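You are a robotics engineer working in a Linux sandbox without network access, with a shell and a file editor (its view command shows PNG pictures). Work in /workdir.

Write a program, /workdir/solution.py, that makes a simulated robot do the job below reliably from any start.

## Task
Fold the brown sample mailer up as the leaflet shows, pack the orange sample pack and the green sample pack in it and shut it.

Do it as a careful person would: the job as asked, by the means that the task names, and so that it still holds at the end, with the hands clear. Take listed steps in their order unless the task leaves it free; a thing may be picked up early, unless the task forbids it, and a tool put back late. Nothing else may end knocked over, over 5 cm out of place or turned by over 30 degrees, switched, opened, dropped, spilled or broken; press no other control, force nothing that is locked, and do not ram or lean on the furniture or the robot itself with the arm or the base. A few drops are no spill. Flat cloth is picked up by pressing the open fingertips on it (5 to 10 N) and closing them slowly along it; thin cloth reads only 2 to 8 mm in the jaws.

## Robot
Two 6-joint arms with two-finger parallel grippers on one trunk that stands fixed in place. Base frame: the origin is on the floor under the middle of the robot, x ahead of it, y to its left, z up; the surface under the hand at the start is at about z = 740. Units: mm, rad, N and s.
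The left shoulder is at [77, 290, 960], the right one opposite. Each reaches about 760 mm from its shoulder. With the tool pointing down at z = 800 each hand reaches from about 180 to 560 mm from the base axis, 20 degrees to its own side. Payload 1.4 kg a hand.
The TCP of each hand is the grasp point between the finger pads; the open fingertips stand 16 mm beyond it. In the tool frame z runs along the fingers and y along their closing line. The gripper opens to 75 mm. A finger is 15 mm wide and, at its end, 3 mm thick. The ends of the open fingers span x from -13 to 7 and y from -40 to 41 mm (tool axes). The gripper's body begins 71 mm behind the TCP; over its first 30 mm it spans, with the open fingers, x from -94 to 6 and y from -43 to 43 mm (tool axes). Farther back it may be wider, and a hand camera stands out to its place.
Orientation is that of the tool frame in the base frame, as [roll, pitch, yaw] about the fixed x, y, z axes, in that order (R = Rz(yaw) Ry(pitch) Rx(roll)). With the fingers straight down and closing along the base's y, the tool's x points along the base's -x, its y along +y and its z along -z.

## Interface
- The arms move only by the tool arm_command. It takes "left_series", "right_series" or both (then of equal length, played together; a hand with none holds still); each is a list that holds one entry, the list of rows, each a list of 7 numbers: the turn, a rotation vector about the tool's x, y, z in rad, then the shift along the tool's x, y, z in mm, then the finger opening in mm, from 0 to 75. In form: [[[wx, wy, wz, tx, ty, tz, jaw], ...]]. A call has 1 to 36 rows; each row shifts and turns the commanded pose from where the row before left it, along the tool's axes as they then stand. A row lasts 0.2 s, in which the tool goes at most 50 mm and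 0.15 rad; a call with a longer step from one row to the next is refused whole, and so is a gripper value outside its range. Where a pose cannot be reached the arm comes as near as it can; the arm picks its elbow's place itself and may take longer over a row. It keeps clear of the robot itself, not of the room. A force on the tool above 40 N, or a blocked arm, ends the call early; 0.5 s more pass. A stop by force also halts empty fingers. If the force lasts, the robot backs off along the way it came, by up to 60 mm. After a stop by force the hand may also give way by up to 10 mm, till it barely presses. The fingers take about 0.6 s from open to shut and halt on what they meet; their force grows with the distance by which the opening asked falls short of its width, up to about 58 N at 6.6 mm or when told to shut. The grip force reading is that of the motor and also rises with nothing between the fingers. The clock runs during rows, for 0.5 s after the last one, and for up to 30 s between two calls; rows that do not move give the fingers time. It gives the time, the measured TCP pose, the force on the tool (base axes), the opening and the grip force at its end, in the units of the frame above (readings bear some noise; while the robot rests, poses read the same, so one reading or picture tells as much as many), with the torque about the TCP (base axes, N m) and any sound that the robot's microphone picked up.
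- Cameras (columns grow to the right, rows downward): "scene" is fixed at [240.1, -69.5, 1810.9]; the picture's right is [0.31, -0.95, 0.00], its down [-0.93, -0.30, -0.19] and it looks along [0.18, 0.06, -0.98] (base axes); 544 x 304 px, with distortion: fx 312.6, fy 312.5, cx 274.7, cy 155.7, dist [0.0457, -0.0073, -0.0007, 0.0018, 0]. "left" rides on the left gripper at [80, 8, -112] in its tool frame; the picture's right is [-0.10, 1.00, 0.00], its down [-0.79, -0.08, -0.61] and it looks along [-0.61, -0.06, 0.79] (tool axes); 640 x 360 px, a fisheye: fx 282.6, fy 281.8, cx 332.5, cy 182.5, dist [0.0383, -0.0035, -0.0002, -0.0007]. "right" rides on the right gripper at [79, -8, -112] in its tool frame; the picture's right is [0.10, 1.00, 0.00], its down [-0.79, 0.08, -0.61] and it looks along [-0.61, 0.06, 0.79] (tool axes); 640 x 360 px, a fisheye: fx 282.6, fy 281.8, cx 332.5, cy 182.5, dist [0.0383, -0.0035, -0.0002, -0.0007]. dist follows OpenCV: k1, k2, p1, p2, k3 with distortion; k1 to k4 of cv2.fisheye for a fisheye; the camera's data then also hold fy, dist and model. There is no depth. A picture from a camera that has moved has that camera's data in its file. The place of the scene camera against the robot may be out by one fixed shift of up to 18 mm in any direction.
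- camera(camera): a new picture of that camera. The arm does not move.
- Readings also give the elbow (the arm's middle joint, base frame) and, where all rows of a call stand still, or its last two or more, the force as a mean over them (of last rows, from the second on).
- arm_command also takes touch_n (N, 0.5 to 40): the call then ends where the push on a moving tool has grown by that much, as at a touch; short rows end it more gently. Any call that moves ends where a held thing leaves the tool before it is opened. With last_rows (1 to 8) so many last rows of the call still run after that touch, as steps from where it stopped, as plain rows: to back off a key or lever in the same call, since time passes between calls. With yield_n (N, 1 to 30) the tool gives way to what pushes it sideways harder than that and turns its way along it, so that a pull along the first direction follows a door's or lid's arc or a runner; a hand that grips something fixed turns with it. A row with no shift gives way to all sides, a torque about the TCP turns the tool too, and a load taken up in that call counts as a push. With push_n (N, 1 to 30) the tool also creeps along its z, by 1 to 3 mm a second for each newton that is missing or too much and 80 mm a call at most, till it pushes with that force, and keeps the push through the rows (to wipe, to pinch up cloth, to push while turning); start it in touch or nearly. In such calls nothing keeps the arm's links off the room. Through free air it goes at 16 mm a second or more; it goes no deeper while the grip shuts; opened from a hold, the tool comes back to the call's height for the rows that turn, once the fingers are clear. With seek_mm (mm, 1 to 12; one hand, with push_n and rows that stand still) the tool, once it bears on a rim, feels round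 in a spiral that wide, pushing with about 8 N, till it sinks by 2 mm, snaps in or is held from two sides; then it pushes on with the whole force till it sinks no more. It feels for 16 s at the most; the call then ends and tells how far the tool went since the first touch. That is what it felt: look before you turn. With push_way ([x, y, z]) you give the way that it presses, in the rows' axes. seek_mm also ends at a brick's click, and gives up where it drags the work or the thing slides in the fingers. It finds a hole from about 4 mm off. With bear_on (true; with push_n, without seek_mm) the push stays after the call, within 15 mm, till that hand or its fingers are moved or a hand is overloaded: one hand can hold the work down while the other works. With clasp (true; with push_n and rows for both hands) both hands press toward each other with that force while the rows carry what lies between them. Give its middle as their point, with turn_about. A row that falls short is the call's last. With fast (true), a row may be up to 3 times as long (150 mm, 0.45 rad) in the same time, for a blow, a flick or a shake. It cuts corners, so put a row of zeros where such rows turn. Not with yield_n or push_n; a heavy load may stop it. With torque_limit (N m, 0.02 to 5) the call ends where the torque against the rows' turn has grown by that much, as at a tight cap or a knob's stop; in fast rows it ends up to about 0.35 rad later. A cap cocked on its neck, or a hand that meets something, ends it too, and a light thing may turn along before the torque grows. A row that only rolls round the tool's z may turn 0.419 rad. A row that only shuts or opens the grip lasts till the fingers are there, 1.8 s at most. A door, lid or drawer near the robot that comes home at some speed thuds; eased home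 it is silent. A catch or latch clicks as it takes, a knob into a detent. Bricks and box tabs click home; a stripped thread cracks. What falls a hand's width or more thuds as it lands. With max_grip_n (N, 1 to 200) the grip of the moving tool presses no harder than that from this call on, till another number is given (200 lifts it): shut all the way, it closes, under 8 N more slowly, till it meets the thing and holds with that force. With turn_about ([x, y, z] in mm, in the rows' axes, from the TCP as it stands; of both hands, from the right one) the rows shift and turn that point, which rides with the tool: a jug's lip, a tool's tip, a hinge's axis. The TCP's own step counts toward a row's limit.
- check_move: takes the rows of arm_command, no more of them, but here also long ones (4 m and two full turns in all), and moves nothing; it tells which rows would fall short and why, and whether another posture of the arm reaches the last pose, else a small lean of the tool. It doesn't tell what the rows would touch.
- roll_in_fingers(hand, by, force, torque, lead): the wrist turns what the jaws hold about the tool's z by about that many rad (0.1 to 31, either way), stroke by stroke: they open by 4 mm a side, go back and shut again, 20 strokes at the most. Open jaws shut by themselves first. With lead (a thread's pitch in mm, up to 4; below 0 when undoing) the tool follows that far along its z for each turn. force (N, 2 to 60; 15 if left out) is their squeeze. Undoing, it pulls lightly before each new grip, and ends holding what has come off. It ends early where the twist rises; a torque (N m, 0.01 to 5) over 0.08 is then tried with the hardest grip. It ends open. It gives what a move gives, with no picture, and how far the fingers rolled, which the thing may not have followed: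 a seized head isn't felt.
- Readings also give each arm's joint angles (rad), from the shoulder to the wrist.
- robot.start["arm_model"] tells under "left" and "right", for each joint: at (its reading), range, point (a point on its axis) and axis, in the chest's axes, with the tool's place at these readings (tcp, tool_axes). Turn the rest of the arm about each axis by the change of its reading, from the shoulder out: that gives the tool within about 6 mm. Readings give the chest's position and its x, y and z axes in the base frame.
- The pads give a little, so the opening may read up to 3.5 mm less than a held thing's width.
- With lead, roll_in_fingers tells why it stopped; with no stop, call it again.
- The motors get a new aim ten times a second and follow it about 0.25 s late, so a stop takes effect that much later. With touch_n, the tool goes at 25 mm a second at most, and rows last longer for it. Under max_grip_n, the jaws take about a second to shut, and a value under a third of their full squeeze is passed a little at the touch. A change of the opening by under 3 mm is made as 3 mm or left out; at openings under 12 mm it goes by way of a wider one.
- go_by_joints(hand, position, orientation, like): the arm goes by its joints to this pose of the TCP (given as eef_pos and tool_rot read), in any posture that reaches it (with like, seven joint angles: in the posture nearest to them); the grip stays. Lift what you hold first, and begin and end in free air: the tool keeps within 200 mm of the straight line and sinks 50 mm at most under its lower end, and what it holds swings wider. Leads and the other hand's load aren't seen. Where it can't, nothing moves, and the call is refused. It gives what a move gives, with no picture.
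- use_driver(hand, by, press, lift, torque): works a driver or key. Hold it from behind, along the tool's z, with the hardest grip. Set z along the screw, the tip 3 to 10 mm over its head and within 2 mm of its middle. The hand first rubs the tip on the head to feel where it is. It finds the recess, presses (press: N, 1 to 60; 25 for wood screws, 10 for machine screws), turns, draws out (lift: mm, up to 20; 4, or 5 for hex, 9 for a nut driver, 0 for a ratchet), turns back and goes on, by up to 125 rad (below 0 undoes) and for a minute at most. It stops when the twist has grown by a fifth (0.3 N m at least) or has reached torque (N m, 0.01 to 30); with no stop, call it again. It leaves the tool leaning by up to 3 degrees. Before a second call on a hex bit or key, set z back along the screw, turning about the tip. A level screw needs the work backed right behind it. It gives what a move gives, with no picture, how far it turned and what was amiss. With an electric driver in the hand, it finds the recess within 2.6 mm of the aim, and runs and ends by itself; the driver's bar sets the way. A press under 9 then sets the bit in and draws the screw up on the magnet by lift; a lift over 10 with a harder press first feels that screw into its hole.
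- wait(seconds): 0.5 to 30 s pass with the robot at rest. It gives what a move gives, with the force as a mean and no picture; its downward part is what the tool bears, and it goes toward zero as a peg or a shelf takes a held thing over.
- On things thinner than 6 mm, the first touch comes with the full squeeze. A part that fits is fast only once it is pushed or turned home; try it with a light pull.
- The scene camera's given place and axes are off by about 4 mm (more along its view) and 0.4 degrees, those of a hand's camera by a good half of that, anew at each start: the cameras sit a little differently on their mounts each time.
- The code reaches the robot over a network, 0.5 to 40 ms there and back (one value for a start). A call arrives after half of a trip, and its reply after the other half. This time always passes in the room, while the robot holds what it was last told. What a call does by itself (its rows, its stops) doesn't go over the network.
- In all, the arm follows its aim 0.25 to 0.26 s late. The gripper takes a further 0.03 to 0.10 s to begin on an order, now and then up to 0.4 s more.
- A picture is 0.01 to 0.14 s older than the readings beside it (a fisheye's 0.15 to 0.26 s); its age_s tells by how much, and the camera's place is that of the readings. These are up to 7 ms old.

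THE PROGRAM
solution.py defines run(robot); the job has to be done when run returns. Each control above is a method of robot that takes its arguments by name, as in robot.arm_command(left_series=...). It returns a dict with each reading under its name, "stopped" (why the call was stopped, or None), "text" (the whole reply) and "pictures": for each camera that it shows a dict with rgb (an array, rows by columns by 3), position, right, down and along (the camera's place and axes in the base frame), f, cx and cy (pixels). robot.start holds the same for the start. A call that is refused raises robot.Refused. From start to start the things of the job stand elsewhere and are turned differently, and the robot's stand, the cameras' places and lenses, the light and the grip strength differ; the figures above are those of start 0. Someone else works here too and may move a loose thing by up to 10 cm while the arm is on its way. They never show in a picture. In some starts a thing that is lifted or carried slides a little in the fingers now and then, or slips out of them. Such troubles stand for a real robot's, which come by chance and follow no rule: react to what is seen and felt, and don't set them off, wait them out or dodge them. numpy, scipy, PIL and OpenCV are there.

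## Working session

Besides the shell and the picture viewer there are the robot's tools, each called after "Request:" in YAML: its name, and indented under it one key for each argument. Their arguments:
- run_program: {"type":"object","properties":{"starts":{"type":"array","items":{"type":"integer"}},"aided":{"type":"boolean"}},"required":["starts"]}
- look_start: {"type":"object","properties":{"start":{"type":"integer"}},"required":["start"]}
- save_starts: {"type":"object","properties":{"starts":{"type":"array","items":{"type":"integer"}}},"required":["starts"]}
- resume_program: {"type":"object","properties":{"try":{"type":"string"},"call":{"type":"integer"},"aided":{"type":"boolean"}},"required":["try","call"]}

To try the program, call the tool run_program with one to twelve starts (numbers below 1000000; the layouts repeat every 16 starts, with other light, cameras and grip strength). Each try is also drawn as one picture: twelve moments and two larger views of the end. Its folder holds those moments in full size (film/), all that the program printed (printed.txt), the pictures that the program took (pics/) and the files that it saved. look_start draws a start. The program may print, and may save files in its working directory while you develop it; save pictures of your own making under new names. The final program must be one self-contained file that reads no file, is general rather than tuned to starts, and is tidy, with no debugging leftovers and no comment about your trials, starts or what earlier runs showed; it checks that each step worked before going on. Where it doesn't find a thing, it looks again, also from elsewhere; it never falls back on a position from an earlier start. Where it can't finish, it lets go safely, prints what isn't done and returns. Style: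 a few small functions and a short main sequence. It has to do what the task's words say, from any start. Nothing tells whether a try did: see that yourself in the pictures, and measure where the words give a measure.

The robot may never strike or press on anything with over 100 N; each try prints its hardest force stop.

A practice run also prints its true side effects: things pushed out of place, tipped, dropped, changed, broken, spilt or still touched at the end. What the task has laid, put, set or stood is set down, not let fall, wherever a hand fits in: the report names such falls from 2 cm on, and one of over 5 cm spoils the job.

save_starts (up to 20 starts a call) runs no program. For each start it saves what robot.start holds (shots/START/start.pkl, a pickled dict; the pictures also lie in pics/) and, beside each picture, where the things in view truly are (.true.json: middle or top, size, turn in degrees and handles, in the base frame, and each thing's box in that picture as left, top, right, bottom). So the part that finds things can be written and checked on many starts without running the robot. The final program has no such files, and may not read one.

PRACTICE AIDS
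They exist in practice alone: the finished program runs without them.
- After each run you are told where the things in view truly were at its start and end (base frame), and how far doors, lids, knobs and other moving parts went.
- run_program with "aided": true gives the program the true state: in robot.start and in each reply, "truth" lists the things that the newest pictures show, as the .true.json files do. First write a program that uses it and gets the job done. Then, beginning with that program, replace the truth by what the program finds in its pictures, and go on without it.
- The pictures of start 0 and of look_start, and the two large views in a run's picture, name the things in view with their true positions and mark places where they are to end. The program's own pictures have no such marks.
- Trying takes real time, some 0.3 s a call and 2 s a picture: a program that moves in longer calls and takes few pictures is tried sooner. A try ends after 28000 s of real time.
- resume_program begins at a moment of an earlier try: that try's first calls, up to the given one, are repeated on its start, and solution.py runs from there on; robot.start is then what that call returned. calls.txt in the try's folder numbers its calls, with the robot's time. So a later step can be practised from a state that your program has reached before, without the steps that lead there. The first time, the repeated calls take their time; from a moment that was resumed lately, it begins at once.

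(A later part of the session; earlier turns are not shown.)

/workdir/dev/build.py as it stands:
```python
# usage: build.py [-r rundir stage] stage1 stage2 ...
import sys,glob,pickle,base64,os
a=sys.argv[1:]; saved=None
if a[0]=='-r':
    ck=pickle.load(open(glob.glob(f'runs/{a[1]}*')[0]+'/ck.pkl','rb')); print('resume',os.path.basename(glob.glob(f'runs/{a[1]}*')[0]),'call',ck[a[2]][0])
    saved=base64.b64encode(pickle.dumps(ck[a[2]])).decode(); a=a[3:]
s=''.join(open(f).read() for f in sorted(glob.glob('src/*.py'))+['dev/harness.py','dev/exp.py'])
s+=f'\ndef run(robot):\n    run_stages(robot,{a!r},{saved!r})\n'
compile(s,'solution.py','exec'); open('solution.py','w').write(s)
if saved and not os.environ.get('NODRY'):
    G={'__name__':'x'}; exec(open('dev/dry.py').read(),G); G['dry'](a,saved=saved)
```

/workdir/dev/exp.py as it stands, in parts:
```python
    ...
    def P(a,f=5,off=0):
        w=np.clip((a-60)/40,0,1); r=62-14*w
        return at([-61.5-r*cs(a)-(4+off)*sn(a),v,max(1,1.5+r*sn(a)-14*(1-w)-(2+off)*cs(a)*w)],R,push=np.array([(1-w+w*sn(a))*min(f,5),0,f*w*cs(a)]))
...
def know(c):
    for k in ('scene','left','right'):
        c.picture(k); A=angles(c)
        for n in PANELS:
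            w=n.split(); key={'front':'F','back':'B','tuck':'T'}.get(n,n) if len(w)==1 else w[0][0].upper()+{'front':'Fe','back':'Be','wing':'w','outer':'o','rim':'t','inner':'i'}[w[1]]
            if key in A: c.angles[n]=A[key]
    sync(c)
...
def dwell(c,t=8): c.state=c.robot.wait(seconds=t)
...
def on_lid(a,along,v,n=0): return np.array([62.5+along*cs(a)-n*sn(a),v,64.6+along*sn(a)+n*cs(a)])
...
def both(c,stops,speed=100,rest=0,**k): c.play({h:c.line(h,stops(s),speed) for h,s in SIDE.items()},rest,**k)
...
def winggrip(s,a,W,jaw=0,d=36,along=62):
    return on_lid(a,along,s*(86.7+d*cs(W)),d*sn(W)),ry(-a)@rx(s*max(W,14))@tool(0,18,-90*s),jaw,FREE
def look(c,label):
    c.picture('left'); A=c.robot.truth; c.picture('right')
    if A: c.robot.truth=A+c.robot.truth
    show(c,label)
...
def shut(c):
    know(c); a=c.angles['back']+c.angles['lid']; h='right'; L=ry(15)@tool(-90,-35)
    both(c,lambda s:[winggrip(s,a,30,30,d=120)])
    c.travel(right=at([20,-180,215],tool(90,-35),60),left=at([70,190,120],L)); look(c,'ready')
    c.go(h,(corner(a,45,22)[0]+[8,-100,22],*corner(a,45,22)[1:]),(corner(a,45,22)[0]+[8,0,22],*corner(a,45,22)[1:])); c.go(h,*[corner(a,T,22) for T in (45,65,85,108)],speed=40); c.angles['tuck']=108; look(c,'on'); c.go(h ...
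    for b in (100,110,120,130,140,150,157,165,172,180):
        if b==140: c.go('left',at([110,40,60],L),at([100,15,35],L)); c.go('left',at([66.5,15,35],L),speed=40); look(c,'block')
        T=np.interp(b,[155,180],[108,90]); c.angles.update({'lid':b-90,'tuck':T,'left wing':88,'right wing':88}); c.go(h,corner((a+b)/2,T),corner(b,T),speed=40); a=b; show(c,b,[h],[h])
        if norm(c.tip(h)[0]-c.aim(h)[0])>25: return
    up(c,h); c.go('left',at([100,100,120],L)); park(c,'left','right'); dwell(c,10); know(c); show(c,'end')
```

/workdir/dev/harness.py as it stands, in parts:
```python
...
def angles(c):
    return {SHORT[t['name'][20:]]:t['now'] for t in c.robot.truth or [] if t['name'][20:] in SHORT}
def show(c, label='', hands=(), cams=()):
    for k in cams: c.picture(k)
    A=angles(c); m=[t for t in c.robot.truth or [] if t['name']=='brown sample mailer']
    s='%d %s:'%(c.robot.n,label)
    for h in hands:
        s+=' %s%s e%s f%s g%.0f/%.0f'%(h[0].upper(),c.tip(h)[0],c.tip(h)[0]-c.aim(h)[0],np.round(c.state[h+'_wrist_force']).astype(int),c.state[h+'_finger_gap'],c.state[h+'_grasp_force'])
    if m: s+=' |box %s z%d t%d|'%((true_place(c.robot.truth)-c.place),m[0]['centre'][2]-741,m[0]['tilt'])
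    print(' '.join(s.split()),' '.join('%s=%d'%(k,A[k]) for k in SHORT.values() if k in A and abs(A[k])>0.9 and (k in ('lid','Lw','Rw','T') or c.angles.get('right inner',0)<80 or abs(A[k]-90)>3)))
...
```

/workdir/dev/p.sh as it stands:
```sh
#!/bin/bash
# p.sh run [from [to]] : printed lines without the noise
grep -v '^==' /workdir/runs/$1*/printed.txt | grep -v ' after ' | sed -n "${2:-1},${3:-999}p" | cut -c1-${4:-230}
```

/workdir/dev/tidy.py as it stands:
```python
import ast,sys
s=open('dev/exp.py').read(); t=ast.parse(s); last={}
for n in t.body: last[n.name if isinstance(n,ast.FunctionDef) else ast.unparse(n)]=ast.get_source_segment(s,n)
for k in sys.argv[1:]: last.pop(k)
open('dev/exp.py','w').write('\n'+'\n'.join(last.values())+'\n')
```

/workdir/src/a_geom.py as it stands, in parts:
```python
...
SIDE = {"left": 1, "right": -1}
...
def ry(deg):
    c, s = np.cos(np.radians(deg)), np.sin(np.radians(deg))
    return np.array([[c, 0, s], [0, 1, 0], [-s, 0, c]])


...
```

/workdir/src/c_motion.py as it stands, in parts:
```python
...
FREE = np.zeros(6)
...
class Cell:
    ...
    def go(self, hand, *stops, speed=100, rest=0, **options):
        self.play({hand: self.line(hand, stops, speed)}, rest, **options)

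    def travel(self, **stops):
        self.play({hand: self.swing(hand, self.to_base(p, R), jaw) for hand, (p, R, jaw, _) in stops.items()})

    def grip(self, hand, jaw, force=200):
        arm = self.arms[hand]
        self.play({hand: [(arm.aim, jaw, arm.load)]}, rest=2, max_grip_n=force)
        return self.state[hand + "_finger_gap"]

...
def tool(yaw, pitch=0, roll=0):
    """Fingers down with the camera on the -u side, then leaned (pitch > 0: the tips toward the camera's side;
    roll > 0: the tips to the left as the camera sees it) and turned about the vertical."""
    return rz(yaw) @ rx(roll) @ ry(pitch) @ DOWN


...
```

Request:
resume_program:
  try: "090_start15"
  call: 384
  aided: true

```text
start 15: the program ran to its end; ended at 597 s after 31 calls; force stops 0; side effects: sample mailer lid is still touched; sample mailer flap is still touched; picture: runs/091_start15/film.png
truly, at the start (base frame, mm): brown sample mailer middle [391.0, 93.0, 741.0], turned -108.0 degrees; orange sample pack middle [458.0, 483.0, 749.0], turned 11.0 degrees; brown sample mailer inside top [394.0, 92.0, 743.0], turned -108.0 degrees; green sample pack middle [363.0, -279.0, 749.0], turned 155.0 degrees; brown sample mailer right inner wall middle [331.0, -96.0, 741.0], turned to 0.0 degrees (shut 90.0, open 0.0); brown sample mailer right wall top middle [341.0, -64.0, 741.0], turned to 0.0 degrees (shut 90.0, open 0.0); brown sample mailer right outer wall middle [352.0, -31.0, 741.0], turned to 0.0 degrees (shut 90.0, open 0.0); brown sample mailer left front ear middle [340.0, 238.0, 741.0], turned to -0.0 degrees (shut 90.0, open 0.0); brown sample mailer right front ear middle [266.0, 4.0, 741.0], turned to -0.0 degrees (shut 90.0,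 open 0.0); brown sample mailer right back ear middle [441.0, -51.0, 741.0], turned to 0.0 degrees (shut 90.0, open 0.0); brown sample mailer left outer wall middle [430.0, 217.0, 741.0], turned to 0.0 degrees (shut 90.0, open 0.0); brown sample mailer front wall middle [302.0, 121.0, 741.0], turned to 0.0 degrees (shut 90.0, open 0.0); brown sample mailer left wall top middle [440.0, 251.0, 741.0], turned to 0.0 degrees (shut 90.0, open 0.0); brown sample mailer left inner wall middle [451.0, 283.0, 741.0], turned to 0.0 degrees (shut 90.0, open 0.0); brown sample mailer right lid wing middle [534.0, -68.0, 741.0], turned to 0.0 degrees (shut 90.0, open 0.0); brown sample mailer left back ear middle [515.0, 183.0, 741.0], turned to 0.0 degrees (shut 90.0, open 0.0)
truly, at the end (base frame, mm): brown sample mailer middle [380.0, 6.0, 742.0], turned -92.0 degrees; green sample pack middle [375.0, -27.0, 753.0], turned 178.0 degrees; brown sample mailer tuck flap middle [377.0, 6.0, 884.0], turned to 134.8 degrees (shut 90.0, open 0.0); brown sample mailer lid middle [413.0, 5.0, 858.0], turned to 25.9 degrees (shut 90.0, open 0.0); brown sample mailer back wall middle [441.0, 5.0, 773.0], turned to 91.1 degrees (shut 90.0, open 0.0); brown sample mailer right lid wing middle [396.0, -99.0, 852.0], turned to 40.1 degrees (shut 90.0, open 0.0); brown sample mailer left inner wall middle [382.0, 98.0, 773.0], turned to 85.4 degrees (shut 90.0, open 0.0); brown sample mailer left wall top middle [382.0, 101.0, 804.0], turned to 95.0 degrees (shut 90.0, open 0.0); brown sample mailer right wall top middle [377.0, -89.0, 804.0], turned to 95.0 degrees (shut 90.0, open 0.0); brown sample mailer left outer wall middle [382.0, 105.0, 773.0], turned to 89.6 degrees (shut 90.0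, open 0.0); brown sample mailer left lid wing middle [402.0, 111.0, 852.0], turned to 40.0 degrees (shut 90.0, open 0.0); brown sample mailer front wall middle [318.0, 8.0, 773.0], turned to 89.5 degrees (shut 90.0, open 0.0); brown sample mailer right inner wall middle [377.0, -86.0, 773.0], turned to 85.4 degrees (shut 90.0, open 0.0); brown sample mailer right outer wall middle [377.0, -92.0, 773.0], turned to 89.6 degrees (shut 90.0, open 0.0); brown sample mailer left front ear middle [348.0, 102.0, 772.0], turned to 89.5 degrees (shut 90.0, open 0.0); brown sample mailer right front ear middle [343.0, -88.0, 772.0], turned to 89.5 degrees (shut 90.0, open 0.0)
truly, parts that move: brown sample mailer right inner wall turns from 90 (shut) to 0 (open) degrees: 0 at the start, 0 to 91.3 on the way, 85.4 at the end; brown sample mailer right wall top turns from 90 (shut) to 0 (open) degrees: 0 at the start, 0 to 95 on the way, 95 at the end; brown sample mailer right outer wall turns from 90 (shut) to 0 (open) degrees: 0 at the start, 0 to 89.6 on the way, 89.6 at the end; brown sample mailer left front ear turns from 90 (shut) to 0 (open) degrees: -0 at the start, -0 to 89.5 on the way, 89.5 at the end; brown sample mailer right front ear turns from 90 (shut) to 0 (open) degrees: -0 at the start, -0 to 89.5 on the way, 89.5 at the end; brown sample mailer right back ear turns from 90 (shut) to 0 (open) degrees: 0 at the start, 0 to 89.6 on the way, 89.6 at the end; brown sample mailer left outer wall turns from 90 (shut) to 0 (open) degrees: 0 at the start, 0 to 89.6 on the way, 89.6 at the end; brown sample mailer front wall turns from 90 (shut) to 0 (open) degrees: 0 at the start, 0 to 89.5 on the way, 89.5 at the end
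== shut call 384 t 571.9
391 ready: |box [ 0. 0. -0.] z0 t0| Lt=86 lid=1 Lw=50 Rw=50 T=55
395 on: |box [0.7 0.3 0.2] z1 t0| Lt=86 lid=4 Lw=50 Rw=50 T=103
398 on: |box [ 0.8 -0. 0.3] z0 t0| Lt=86 lid=7 Lw=50 Rw=50 T=92
400 100: R[ 23. -1.9 170.4] e[-7.1 3.1 3.1] f[4 2 3] g37/1 |box [0.7 0.3 0.2] z0 t0| Lt=86 lid=17 Lw=50 Rw=50 T=93
402 110: R[ 11.2 -1.8 160.3] e[-2.4 3.2 4. ] f[5 0 5] g40/1 |box [0.8 0.2 0.2] z0 t0| lid=20 Lw=50 Rw=50 T=101
404 120: R[ 7.1 -0.5 149.5] e[7.4 4.5 5.9] f[ 5 -1 6] g44/2 |box [ 0. 0.2 -0. ] z0 t0| lid=21 Lw=50 Rw=50 T=113
406 130: R[ 2.1 1. 140.3] e[13.4 6. 8.6] f[ 3 -1 7] g44/2 |box [-0. 0.2 0. ] z1 t0| Lt=94 Rt=94 Ri=85 lid=24 Lw=49 Rw=49 T=120
410 block: |box [0. 0.1 0. ] z1 t0| Lt=94 Li=85 Rt=94 Ri=85 lid=24 Lw=45 Rw=45 T=120
412 140: R[ -2.8 4.8 131.1] e[17.2 9.8 12.9] f[4 0 7] g44/2 |box [-5. 3.1 0. ] z1 t0| Lt=95 Li=85 Rt=95 Ri=85 lid=25 Lw=43 Rw=43 T=128
414 150: R[ -8.6 6.5 119.6] e[17.9 11.5 16. ] f[3 1 5] g44/3 |box [-14. 3.8 -0. ] z1 t0| Lt=95 Li=85 Rt=95 Ri=85 lid=25 Lw=41 Rw=41 T=135
415 after shut: |box [-14. 3.8 -0. ] z1 t0| Lt=95 Li=85 Rt=95 Ri=85 lid=25 Lw=40 Rw=40 T=134
```

```bash
cd /workdir && cat >> dev/exp.py <<'E'

def wingpush(s,a,v,jaw,n=30,along=65,lean=20): return on_lid(a,along,s*v,n-jaw/2),ry(-a)@tool(0,lean,-90*s),jaw,FREE
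def bend_wings(c,top=118,gap=19):
    know(c); a=c.angles['back']+c.angles['lid']; H=list(SIDE); P=wingpush
    c.travel(**{h:winggrip(s,a,0,50,d=90) for h,s in SIDE.items()}); both(c,lambda s:[winggrip(s,a,0,50)]); both(c,lambda s:[winggrip(s,a,0,12)],rest=1); both(c,lambda s:[winggrip(s,a,14,0)],rest=2,max_grip_n=15); show(c,'has wings',H,['left'])
    for h,s in SIDE.items():
        c.go(h,*[winggrip(s,a,w) for w in np.linspace(14,top,14)],speed=70); c.angles[h+' wing']=top; dwell(c,4); look(c,'bent'); c.angles[h+' wing']=66
        c.go(h,*[winggrip(s,a,w) for w in np.linspace(top,66,6)]); c.grip(h,24); c.go(h,winggrip(s,a,66,24,d=75),winggrip(s,a,40,24,d=80),P(s,a,135,50)); look(c,'off')
        c.angles[h+' wing']=156; c.go(h,P(s,a,110,50)); c.go(h,P(s,a,78,42),P(s,a,68,33),P(s,a,55,28,26),P(s,a,52,gap,gap-1.5),speed=40,rest=2); show(c,'pinch',[h]); look(c,'')
    dwell(c,6); look(c,'dwelt'); both(c,lambda s:[P(s,a,60,34,30),P(s,a,90,40,32),P(s,a,150,40,30)]); c.angles.update({'left wing':90,'right wing':90}); look(c,'off'); dwell(c,3); look(c,'later')
E
python3 dev/tidy.py; sed -i '/both(c,lambda s:\[winggrip(s,a,30,30,d=120)\])/d' dev/exp.py; python3 dev/build.py -r 090 "unclamp(c,'left')" bend_wings shut | grep -E 'room|arm|body|resume|ready|^on|^pinch|^bent|^off'
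```

```text
resume 090_start15 call 366
bent {lfin:left wing: 0}
off {rooml: 3, lfin:left wing: -3}
pinch {lfin:lid: 1, lfin:left wing: -1}
bent {rfin:right wing: 1}
off {rfin:right wing: -4}
pinch {rfin:lid: 1, rfin:right wing: -1}
on {rfin:tuck: -2}
on {rfin:lid: 2, rfin:tuck: 2}
```

Request:
resume_program:
  try: "090_start15"
  call: 366
  aided: true

```text
start 15: the program ran to its end; ended at 618 s after 52 calls; force stops 0; side effects: none; picture: runs/092_start15/film.png
truly, at the start (base frame, mm): brown sample mailer middle [391.0, 93.0, 741.0], turned -108.0 degrees; orange sample pack middle [458.0, 483.0, 749.0], turned 11.0 degrees; brown sample mailer inside top [394.0, 92.0, 743.0], turned -108.0 degrees; green sample pack middle [363.0, -279.0, 749.0], turned 155.0 degrees; brown sample mailer right inner wall middle [331.0, -96.0, 741.0], turned to 0.0 degrees (shut 90.0, open 0.0); brown sample mailer right wall top middle [341.0, -64.0, 741.0], turned to 0.0 degrees (shut 90.0, open 0.0); brown sample mailer right outer wall middle [352.0, -31.0, 741.0], turned to 0.0 degrees (shut 90.0, open 0.0); brown sample mailer left front ear middle [340.0, 238.0, 741.0], turned to -0.0 degrees (shut 90.0, open 0.0); brown sample mailer right front ear middle [266.0, 4.0, 741.0], turned to -0.0 degrees (shut 90.0, open 0.0); brown sample mailer right back ear middle [441.0, -51.0, 741.0], turned to 0.0 degrees (shut 90.0, open 0.0); brown sample mailer left outer wall middle [430.0, 217.0, 741.0], turned to 0.0 degrees (shut 90.0, open 0.0); brown sample mailer front wall middle [302.0, 121.0, 741.0], turned to 0.0 degrees (shut 90.0, open 0.0); brown sample mailer left wall top middle [440.0, 251.0, 741.0], turned to 0.0 degrees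 (shut 90.0, open 0.0); brown sample mailer left inner wall middle [451.0, 283.0, 741.0], turned to 0.0 degrees (shut 90.0, open 0.0); brown sample mailer right lid wing middle [534.0, -68.0, 741.0], turned to 0.0 degrees (shut 90.0, open 0.0); brown sample mailer left back ear middle [515.0, 183.0, 741.0], turned to 0.0 degrees (shut 90.0, open 0.0)
truly, at the end (base frame, mm): brown sample mailer middle [398.0, -44.0, 741.0], turned -87.0 degrees; orange sample pack middle [388.0, 6.0, 752.0], turned 8.0 degrees; brown sample mailer inside top [402.0, -43.0, 743.0], turned -87.0 degrees; green sample pack middle [390.0, -76.0, 752.0], turned -177.0 degrees; brown sample mailer left lid wing middle [441.0, 65.0, 865.0], turned to 33.3 degrees (shut 90.0, open 0.0); brown sample mailer right lid wing middle [445.0, -143.0, 865.0], turned to 52.9 degrees (shut 90.0, open 0.0); brown sample mailer left wall top middle [394.0, 52.0, 805.0], turned to 86.9 degrees (shut 90.0, open 0.0); brown sample mailer left outer wall middle [393.0, 55.0, 773.0], turned to 89.6 degrees (shut 90.0, open 0.0); brown sample mailer left inner wall middle [394.0, 48.0, 774.0], turned to 92.4 degrees (shut 90.0, open 0.0); brown sample mailer right wall top middle [403.0, -139.0, 805.0], turned to 88.0 degrees (shut 90.0, open 0.0); brown sample mailer tuck flap middle [435.0, -42.0, 941.0], turned to 52.9 degrees (shut 90.0, open 0.0); brown sample mailer lid middle [458.0, -41.0, 864.0], turned to 0.2 degrees (shut 90.0, open 0.0); brown sample mailer right outer wall middle [403.0, -142.0, 773.0], turned to 89.6 degrees (shut 90.0, open 0.0); brown sample mailer right inner wall middle [402.0, -135.0, 774.0], turned to 91.4 degrees (shut 90.0, open 0.0); brown sample mailer back wall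 middle [459.0, -41.0, 773.0], turned to 90.4 degrees (shut 90.0, open 0.0); brown sample mailer front wall middle [336.0, -46.0, 773.0], turned to 89.5 degrees (shut 90.0, open 0.0)
truly, parts that move: brown sample mailer right inner wall turns from 90 (shut) to 0 (open) degrees: 0 at the start, 0 to 91.4 on the way, 91.4 at the end; brown sample mailer right wall top turns from 90 (shut) to 0 (open) degrees: 0 at the start, 0 to 88.2 on the way, 88 at the end; brown sample mailer right outer wall turns from 90 (shut) to 0 (open) degrees: 0 at the start, 0 to 89.6 on the way, 89.6 at the end; brown sample mailer left front ear turns from 90 (shut) to 0 (open) degrees: -0 at the start, -0 to 89.5 on the way, 89.5 at the end; brown sample mailer right front ear turns from 90 (shut) to 0 (open) degrees: -0 at the start, -0 to 89.5 on the way, 89.5 at the end; brown sample mailer right back ear turns from 90 (shut) to 0 (open) degrees: 0 at the start, 0 to 89.6 on the way, 89.5 at the end; brown sample mailer left outer wall turns from 90 (shut) to 0 (open) degrees: 0 at the start, 0 to 89.6 on the way, 89.6 at the end; brown sample mailer front wall turns from 90 (shut) to 0 (open) degrees: 0 at the start, 0 to 89.5 on the way, 89.5 at the end
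== bend_wings call 366 t 547.2
374 has wings: L[ 47. 121.6 123.9] e[-2. -0. -1.8] f[1 1 0] g3/14 R[ 47.3 -121.5 124.7] e[-1.7 0.1 -1. ] f[ 3 -2 0] g3/22 |box [ 0. -1. 0.] z1 t0| Lt=86 lid=3 Lw=13 Rw=14 T=55
378 bent: |box [ 4.8 2. -1.5] z1 t1| Lt=86 lid=3 Lw=118 Rw=12 T=55
383 off: |box [ 5.9 6.1 -3.8] z1 t1| Lt=86 lid=2 Lw=67 Rw=10 T=55
385 pinch: L[ 75.1 76.5 115.9] e[ 25.5 24.5 -12.9] f[ 0 20 7] g22/22 |box [24.3 -8.8 -9.8] z15 t14| lid=20 Lw=58 Rw=10 T=55
387 : |box [24.3 -8.8 -9.8] z15 t14| lid=20 Lw=58 Rw=10 T=55
391 bent: |box [ 24. -30. -14.] z9 t5| lid=9 Lw=58 Rw=111 T=55
397 off: |box [ 9.4 -59.9 4.5] z1 t0| Lt=86 Lw=24 Rw=52 T=55
399 pinch: R[ 54.3 -53.8 127.6] e[ 4.7 -1.8 -1.2] f[ -3 -13 5] g42/55 |box [ 11.9 -34.1 6. ] z3 t2| Lt=86 lid=4 Lw=15 Rw=69 T=50
401 : |box [ 11.9 -34.1 6. ] z3 t2| Lt=86 lid=4 Lw=15 Rw=69 T=50
404 dwelt: |box [ 12.2 -33.8 6.1] z4 t2| Lt=86 lid=4 Lw=14 Rw=69 T=50
408 off: |box [ 6.5 -45.1 4. ] z0 t0| Lt=86 Lw=33 Rw=52 T=52
411 later: |box [ 6.5 -45.1 4. ] z0 t0| Lt=86 Lw=33 Rw=52 T=52
412 after bend_wings: |box [ 6.5 -45.1 4. ] z0 t0| Lt=86 Lw=33 Rw=52 T=52
== shut call 412 t 616.0
418 ready: |box [ 0.4 -0.5 0.8] z0 t0| Lt=86 Lw=33 Rw=52 T=52
LIMIT right [  9.  43.  48.  91.  50. -79.] -2.8 [  74. -105.  230.]
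Traceback (most recent call last):
  File "solution.py", line 566, in run_stages
  File "<string>", line 1, in <module>
  File "solution.py", line 754, in shut
  File "solution.py", line 421, in go
  File "solution.py", line 401, in play
<run_path>.Failed: the right hand does not reach there
```

```bash
cd /workdir && dev/p.sh 092 1 14 150
```

```text
374 has wings: L[ 47. 121.6 123.9] e[-2. -0. -1.8] f[1 1 0] g3/14 R[ 47.3 -121.5 124.7] e[-1.7 0.1 -1. ] f[ 3 -2 0] g3/22 |box [ 0. -1. 0.] z1 t0| Lt=
378 bent: |box [ 4.8 2. -1.5] z1 t1| Lt=86 lid=3 Lw=118 Rw=12 T=55
383 off: |box [ 5.9 6.1 -3.8] z1 t1| Lt=86 lid=2 Lw=67 Rw=10 T=55
385 pinch: L[ 75.1 76.5 115.9] e[ 25.5 24.5 -12.9] f[ 0 20 7] g22/22 |box [24.3 -8.8 -9.8] z15 t14| lid=20 Lw=58 Rw=10 T=55
387 : |box [24.3 -8.8 -9.8] z15 t14| lid=20 Lw=58 Rw=10 T=55
391 bent: |box [ 24. -30. -14.] z9 t5| lid=9 Lw=58 Rw=111 T=55
397 off: |box [ 9.4 -59.9 4.5] z1 t0| Lt=86 Lw=24 Rw=52 T=55
399 pinch: R[ 54.3 -53.8 127.6] e[ 4.7 -1.8 -1.2] f[ -3 -13 5] g42/55 |box [ 11.9 -34.1 6. ] z3 t2| Lt=86 lid=4 Lw=15 Rw=69 T=50
401 : |box [ 11.9 -34.1 6. ] z3 t2| Lt=86 lid=4 Lw=15 Rw=69 T=50
404 dwelt: |box [ 12.2 -33.8 6.1] z4 t2| Lt=86 lid=4 Lw=14 Rw=69 T=50
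408 off: |box [ 6.5 -45.1 4. ] z0 t0| Lt=86 Lw=33 Rw=52 T=52
411 later: |box [ 6.5 -45.1 4. ] z0 t0| Lt=86 Lw=33 Rw=52 T=52
418 ready: |box [ 0.4 -0.5 0.8] z0 t0| Lt=86 Lw=33 Rw=52 T=52
LIMIT right [  9.  43.  48.  91.  50. -79.] -2.8 [  74. -105.  230.]
```

```bash
cd /workdir && cat >> dev/exp.py <<'E'

def bend_wings(c,top=118,gap=19):
    know(c); a=c.angles['back']+c.angles['lid']; H=list(SIDE); P=wingpush
    c.travel(**{h:winggrip(s,a,0,50,d=90) for h,s in SIDE.items()}); both(c,lambda s:[winggrip(s,a,0,50)]); both(c,lambda s:[winggrip(s,a,0,12)],rest=1); both(c,lambda s:[winggrip(s,a,14,0)],rest=2,max_grip_n=15); show(c,'has wings',H,['left'])
    both(c,lambda s:[winggrip(s,a,W) for W in (30,45,30,20)],70)
    for h,s in SIDE.items():
        c.go(h,*[winggrip(s,a,w) for w in np.linspace(20,top,14)],speed=70); c.angles[h+' wing']=top; dwell(c,4); look(c,'bent'); c.angles[h+' wing']=66
        c.go(h,*[winggrip(s,a,w) for w in np.linspace(top,66,6)]); c.grip(h,24); c.go(h,winggrip(s,a,66,24,d=75),winggrip(s,a,40,24,d=80),P(s,a,130,60,25)); look(c,'off')
        c.angles[h+' wing']=156; c.go(h,P(s,a,110,60,25)); c.go(h,P(s,a,75,55,27),P(s,a,66,33),P(s,a,55,28,26),P(s,a,52,gap,gap-1.5),speed=40,rest=2); show(c,'pinch',[h]); look(c,'')
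    dwell(c,6); look(c,'dwelt'); both(c,lambda s:[P(s,a,60,34,30),P(s,a,90,40,32),P(s,a,150,40,30)]); c.angles.update({'left wing':90,'right wing':90}); look(c,'off'); dwell(c,3); look(c,'later')
E
python3 dev/tidy.py; sed -i 's/\[8,-100,22\]/[-30,-60,22]/' dev/exp.py; python3 dev/build.py -r 090 "unclamp(c,'left')" bend_wings shut | grep -E 'room|arm|body|resume|ready|^on|^pinch|^bent|^off'
```

```text
resume 090_start15 call 366
off {rooml: 3, lfin:left wing: -3}
pinch {lfin:lid: 1, lfin:left wing: -1}
off {rfin:right wing: -4}
pinch {rfin:lid: 1, rfin:right wing: -1}
on {rfin:tuck: -2}
on {rfin:lid: 2, rfin:tuck: 2}
```

Request:
resume_program:
  try: "090_start15"
  call: 366
  aided: true

```text
start 15: the program ran to its end; ended at 661 s after 90 calls; force stops 0; side effects: none; picture: runs/093_start15/film.png
truly, at the start (base frame, mm): brown sample mailer middle [391.0, 93.0, 741.0], turned -108.0 degrees; orange sample pack middle [458.0, 483.0, 749.0], turned 11.0 degrees; brown sample mailer inside top [394.0, 92.0, 743.0], turned -108.0 degrees; green sample pack middle [363.0, -279.0, 749.0], turned 155.0 degrees; brown sample mailer right inner wall middle [331.0, -96.0, 741.0], turned to 0.0 degrees (shut 90.0, open 0.0); brown sample mailer right wall top middle [341.0, -64.0, 741.0], turned to 0.0 degrees (shut 90.0, open 0.0); brown sample mailer right outer wall middle [352.0, -31.0, 741.0], turned to 0.0 degrees (shut 90.0, open 0.0); brown sample mailer left front ear middle [340.0, 238.0, 741.0], turned to -0.0 degrees (shut 90.0, open 0.0); brown sample mailer right front ear middle [266.0, 4.0, 741.0], turned to -0.0 degrees (shut 90.0, open 0.0); brown sample mailer right back ear middle [441.0, -51.0, 741.0], turned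 to 0.0 degrees (shut 90.0, open 0.0); brown sample mailer left outer wall middle [430.0, 217.0, 741.0], turned to 0.0 degrees (shut 90.0, open 0.0); brown sample mailer front wall middle [302.0, 121.0, 741.0], turned to 0.0 degrees (shut 90.0, open 0.0); brown sample mailer left wall top middle [440.0, 251.0, 741.0], turned to 0.0 degrees (shut 90.0, open 0.0); brown sample mailer left inner wall middle [451.0, 283.0, 741.0], turned to 0.0 degrees (shut 90.0, open 0.0); brown sample mailer right lid wing middle [534.0, -68.0, 741.0], turned to 0.0 degrees (shut 90.0, open 0.0); brown sample mailer left back ear middle [515.0, 183.0, 741.0], turned to 0.0 degrees (shut 90.0, open 0.0)
truly, at the end (base frame, mm): brown sample mailer middle [422.0, -17.0, 741.0], turned -77.0 degrees; orange sample pack middle [404.0, 26.0, 752.0], turned 18.0 degrees; brown sample mailer inside top [426.0, -16.0, 743.0], turned -77.0 degrees; green sample pack middle [421.0, -54.0, 752.0], turned -168.0 degrees; brown sample mailer right lid wing middle [442.0, -101.0, 830.0], turned to 90.7 degrees (shut 90.0, open 0.0); brown sample mailer right wall top middle [444.0, -110.0, 805.0], turned to 87.9 degrees (shut 90.0, open 0.0); brown sample mailer left lid wing middle [403.0, 66.0, 830.0], turned to 94.3 degrees (shut 90.0, open 0.0); brown sample mailer left wall top middle [401.0, 76.0, 805.0], turned to 86.7 degrees (shut 90.0, open 0.0); brown sample mailer right outer wall middle [445.0, -113.0, 773.0], turned to 89.6 degrees (shut 90.0, open 0.0); brown sample mailer right inner wall middle [443.0, -106.0, 774.0], turned to 91.4 degrees (shut 90.0, open 0.0); brown sample mailer left outer wall middle [400.0, 79.0, 773.0], turned to 89.6 degrees (shut 90.0, open 0.0); brown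 sample mailer tuck flap middle [371.0, -29.0, 876.0], turned to 66.2 degrees (shut 90.0, open 0.0); brown sample mailer left inner wall middle [401.0, 72.0, 774.0], turned to 92.6 degrees (shut 90.0, open 0.0); brown sample mailer front wall middle [362.0, -31.0, 773.0], turned to 89.9 degrees (shut 90.0, open 0.0)
truly, parts that move: brown sample mailer right inner wall turns from 90 (shut) to 0 (open) degrees: 0 at the start, 0 to 91.4 on the way, 91.4 at the end; brown sample mailer right wall top turns from 90 (shut) to 0 (open) degrees: 0 at the start, 0 to 88.1 on the way, 87.9 at the end; brown sample mailer right outer wall turns from 90 (shut) to 0 (open) degrees: 0 at the start, 0 to 89.6 on the way, 89.6 at the end; brown sample mailer left front ear turns from 90 (shut) to 0 (open) degrees: -0 at the start, -0 to 89.5 on the way, 89.5 at the end; brown sample mailer right front ear turns from 90 (shut) to 0 (open) degrees: -0 at the start, -0 to 89.5 on the way, 89.5 at the end; brown sample mailer right back ear turns from 90 (shut) to 0 (open) degrees: 0 at the start, 0 to 89.6 on the way, 89.5 at the end; brown sample mailer left outer wall turns from 90 (shut) to 0 (open) degrees: 0 at the start, 0 to 89.6 on the way, 89.6 at the end; brown sample mailer front wall turns from 90 (shut) to 0 (open) degrees: 0 at the start, 0 to 89.9 on the way, 89.9 at the end
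379 bent: |box [ 4.8 1. -0.9] z1 t0| Lt=86 lid=3 Lw=118 Rw=19 T=55
384 off: |box [ 1.5 4.5 -0.5] z1 t1| Lt=86 lid=2 Lw=66 Rw=18 T=55
386 pinch: L[ 49.4 54.7 125. ] e[-0.1 2.7 -3.8] f[-1 3 0] g18/1 |box [ 3.2 -3. 0.9] z1 t0| Lt=86 lid=3 Lw=154 Rw=21 T=55
388 : |box [ 3.2 -2.9 0.9] z1 t0| Lt=86 lid=3 Lw=154 Rw=21 T=55
392 bent: |box [ 3.5 1.5 -0.6] z1 t1| Lt=86 lid=3 Lw=158 Rw=117 T=55
397 off: |box [ 4.8 -9. 0.2] z1 t1| Lt=86 lid=2 Lw=152 Rw=67 T=55
399 pinch: R[ 49.7 -54.1 126.2] e[ 0.2 -2.1 -2.6] f[ 0 -3 2] g18/1 |box [ 2.5 1.8 -1.3] z1 t0| Lt=86 lid=2 Lw=158 Rw=154 T=55
401 : |box [ 2.5 1.9 -1.2] z1 t0| Lt=86 lid=2 Lw=158 Rw=154 T=55
404 dwelt: |box [ 2.5 2. -1.2] z1 t0| Lt=86 lid=2 Lw=158 Rw=154 T=55
407 off: |box [7.5 4.5 0.6] z0 t0| Lt=86 lid=1 Lw=94 Rw=90 T=55
410 later: |box [7.5 4.5 0.6] z0 t0| Lt=86 lid=1 Lw=94 Rw=90 T=55
411 after bend_wings: |box [7.5 4.5 0.6] z0 t0| Lt=86 lid=1 Lw=94 Rw=90 T=55
== shut call 411 t 615.8
417 ready: |box [0. 0. 0.] z0 t0| Lt=86 lid=1 Lw=94 Rw=90 T=55
421 on: |box [0. 0. 0.] z1 t0| Lt=86 lid=4 Lw=94 Rw=90 T=102
424 on: |box [ 0. 0.1 -0. ] z0 t0| Lt=86 lid=2 Lw=94 Rw=90 T=100
426 100: R[ 24.4 -2.4 171.7] e[-5.8 2.6 4.4] f[5 1 4] g36/1 |box [ 0.3 0.1 -0.3] z0 t0| Lt=86 lid=12 Lw=94 Rw=90 T=97
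428 110: R[ 6.8 -4. 159. ] e[-6.8 1. 2.7] f[4 1 2] g42/1 |box [ 0.3 0. -0.2] z0 t0| Lt=86 lid=23 Lw=94 Rw=90 T=94
430 120: R[ -4.4 -4. 145.5] e[-4.1 1. 1.8] f[ 0 -1 0] g45/0 |box [ 4.3 0.3 -0.3] z0 t0| Lt=86 lid=34 Lw=94 Rw=90 T=93
432 130: R[-15.6 -3.9 133.1] e[-4.3 1.1 1.4] f[2 2 2] g45/0 |box [ 4.5 0.2 -0.4] z0 t0| Lt=86 lid=42 Lw=94 Rw=90 T=94
436 block: |box [ 5.6 0.1 -0.1] z0 t0| Lt=86 lid=42 Lw=94 Rw=90 T=93
438 140: R[-25.7 -4.8 119.7] e[-5.6 0.2 1.5] f[2 1 4] g44/1 |box [ 5.2 0.1 -0.2] z0 t0| Lt=86 lid=51 Lw=94 Rw=90 T=90
440 150: R[-34.5 -5.4 102.2] e[-8.1 -0.4 -1.4] f[1 0 1] g44/1 |box [ 5.3 0. -0.2] z0 t0| Lt=86 lid=63 Lw=94 Rw=90 T=84
442 157: R[-35.9 -5.4 94. ] e[-5.7 -0.4 -1.3] f[-1 -1 4] g44/1 |box [ 5.3 0. -0.2] z0 t0| Lt=86 lid=67 Lw=94 Rw=90 T=84
444 165: R[-37.7 -4.4 84.6] e[-3.7 0.6 -0.9] f[-1 -1 4] g44/1 |box [ 5.3 0. -0.2] z0 t0| Lt=86 lid=74 Lw=94 Rw=90 T=80
446 172: R[-37.5 -2.6 78. ] e[-1.4 2.4 0.2] f[-4 -2 3] g44/0 |box [ 5.8 0.5 -0.3] z0 t0| Lt=86 lid=79 Lw=94 Rw=90 T=69
448 180: R[-35.8 -1.6 72.2] e[1.1 3.4 3.4] f[-5 -4 5] g44/0 |box [ 6. 0.5 -0.1] z0 t0| Lt=86 lid=84 Lw=94 Rw=90 T=59
455 end: |box [0. 0. 0.] z0 t0| Lt=86 Lw=94 Rw=90 T=66
456 after shut: |box [0. 0. 0.] z0 t0| Lt=86 Lw=94 Rw=90 T=66
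```

```bash
cd /workdir && dev/p.sh 093 1 14 150
```

```text
374 has wings: L[ 46.3 120.8 124.4] e[-2.8 -0.9 -1.4] f[4 1 0] g3/14 R[ 46.8 -121.5 124.6] e[-2.2 0.1 -1.1] f[ 3 -1 0] g3/22 |box [-1. -1. 0.] z1 t0| 
379 bent: |box [ 4.8 1. -0.9] z1 t0| Lt=86 lid=3 Lw=118 Rw=19 T=55
384 off: |box [ 1.5 4.5 -0.5] z1 t1| Lt=86 lid=2 Lw=66 Rw=18 T=55
386 pinch: L[ 49.4 54.7 125. ] e[-0.1 2.7 -3.8] f[-1 3 0] g18/1 |box [ 3.2 -3. 0.9] z1 t0| Lt=86 lid=3 Lw=154 Rw=21 T=55
388 : |box [ 3.2 -2.9 0.9] z1 t0| Lt=86 lid=3 Lw=154 Rw=21 T=55
392 bent: |box [ 3.5 1.5 -0.6] z1 t1| Lt=86 lid=3 Lw=158 Rw=117 T=55
397 off: |box [ 4.8 -9. 0.2] z1 t1| Lt=86 lid=2 Lw=152 Rw=67 T=55
399 pinch: R[ 49.7 -54.1 126.2] e[ 0.2 -2.1 -2.6] f[ 0 -3 2] g18/1 |box [ 2.5 1.8 -1.3] z1 t0| Lt=86 lid=2 Lw=158 Rw=154 T=55
401 : |box [ 2.5 1.9 -1.2] z1 t0| Lt=86 lid=2 Lw=158 Rw=154 T=55
404 dwelt: |box [ 2.5 2. -1.2] z1 t0| Lt=86 lid=2 Lw=158 Rw=154 T=55
407 off: |box [7.5 4.5 0.6] z0 t0| Lt=86 lid=1 Lw=94 Rw=90 T=55
410 later: |box [7.5 4.5 0.6] z0 t0| Lt=86 lid=1 Lw=94 Rw=90 T=55
417 ready: |box [0. 0. 0.] z0 t0| Lt=86 lid=1 Lw=94 Rw=90 T=55
421 on: |box [0. 0. 0.] z1 t0| Lt=86 lid=4 Lw=94 Rw=90 T=102
```

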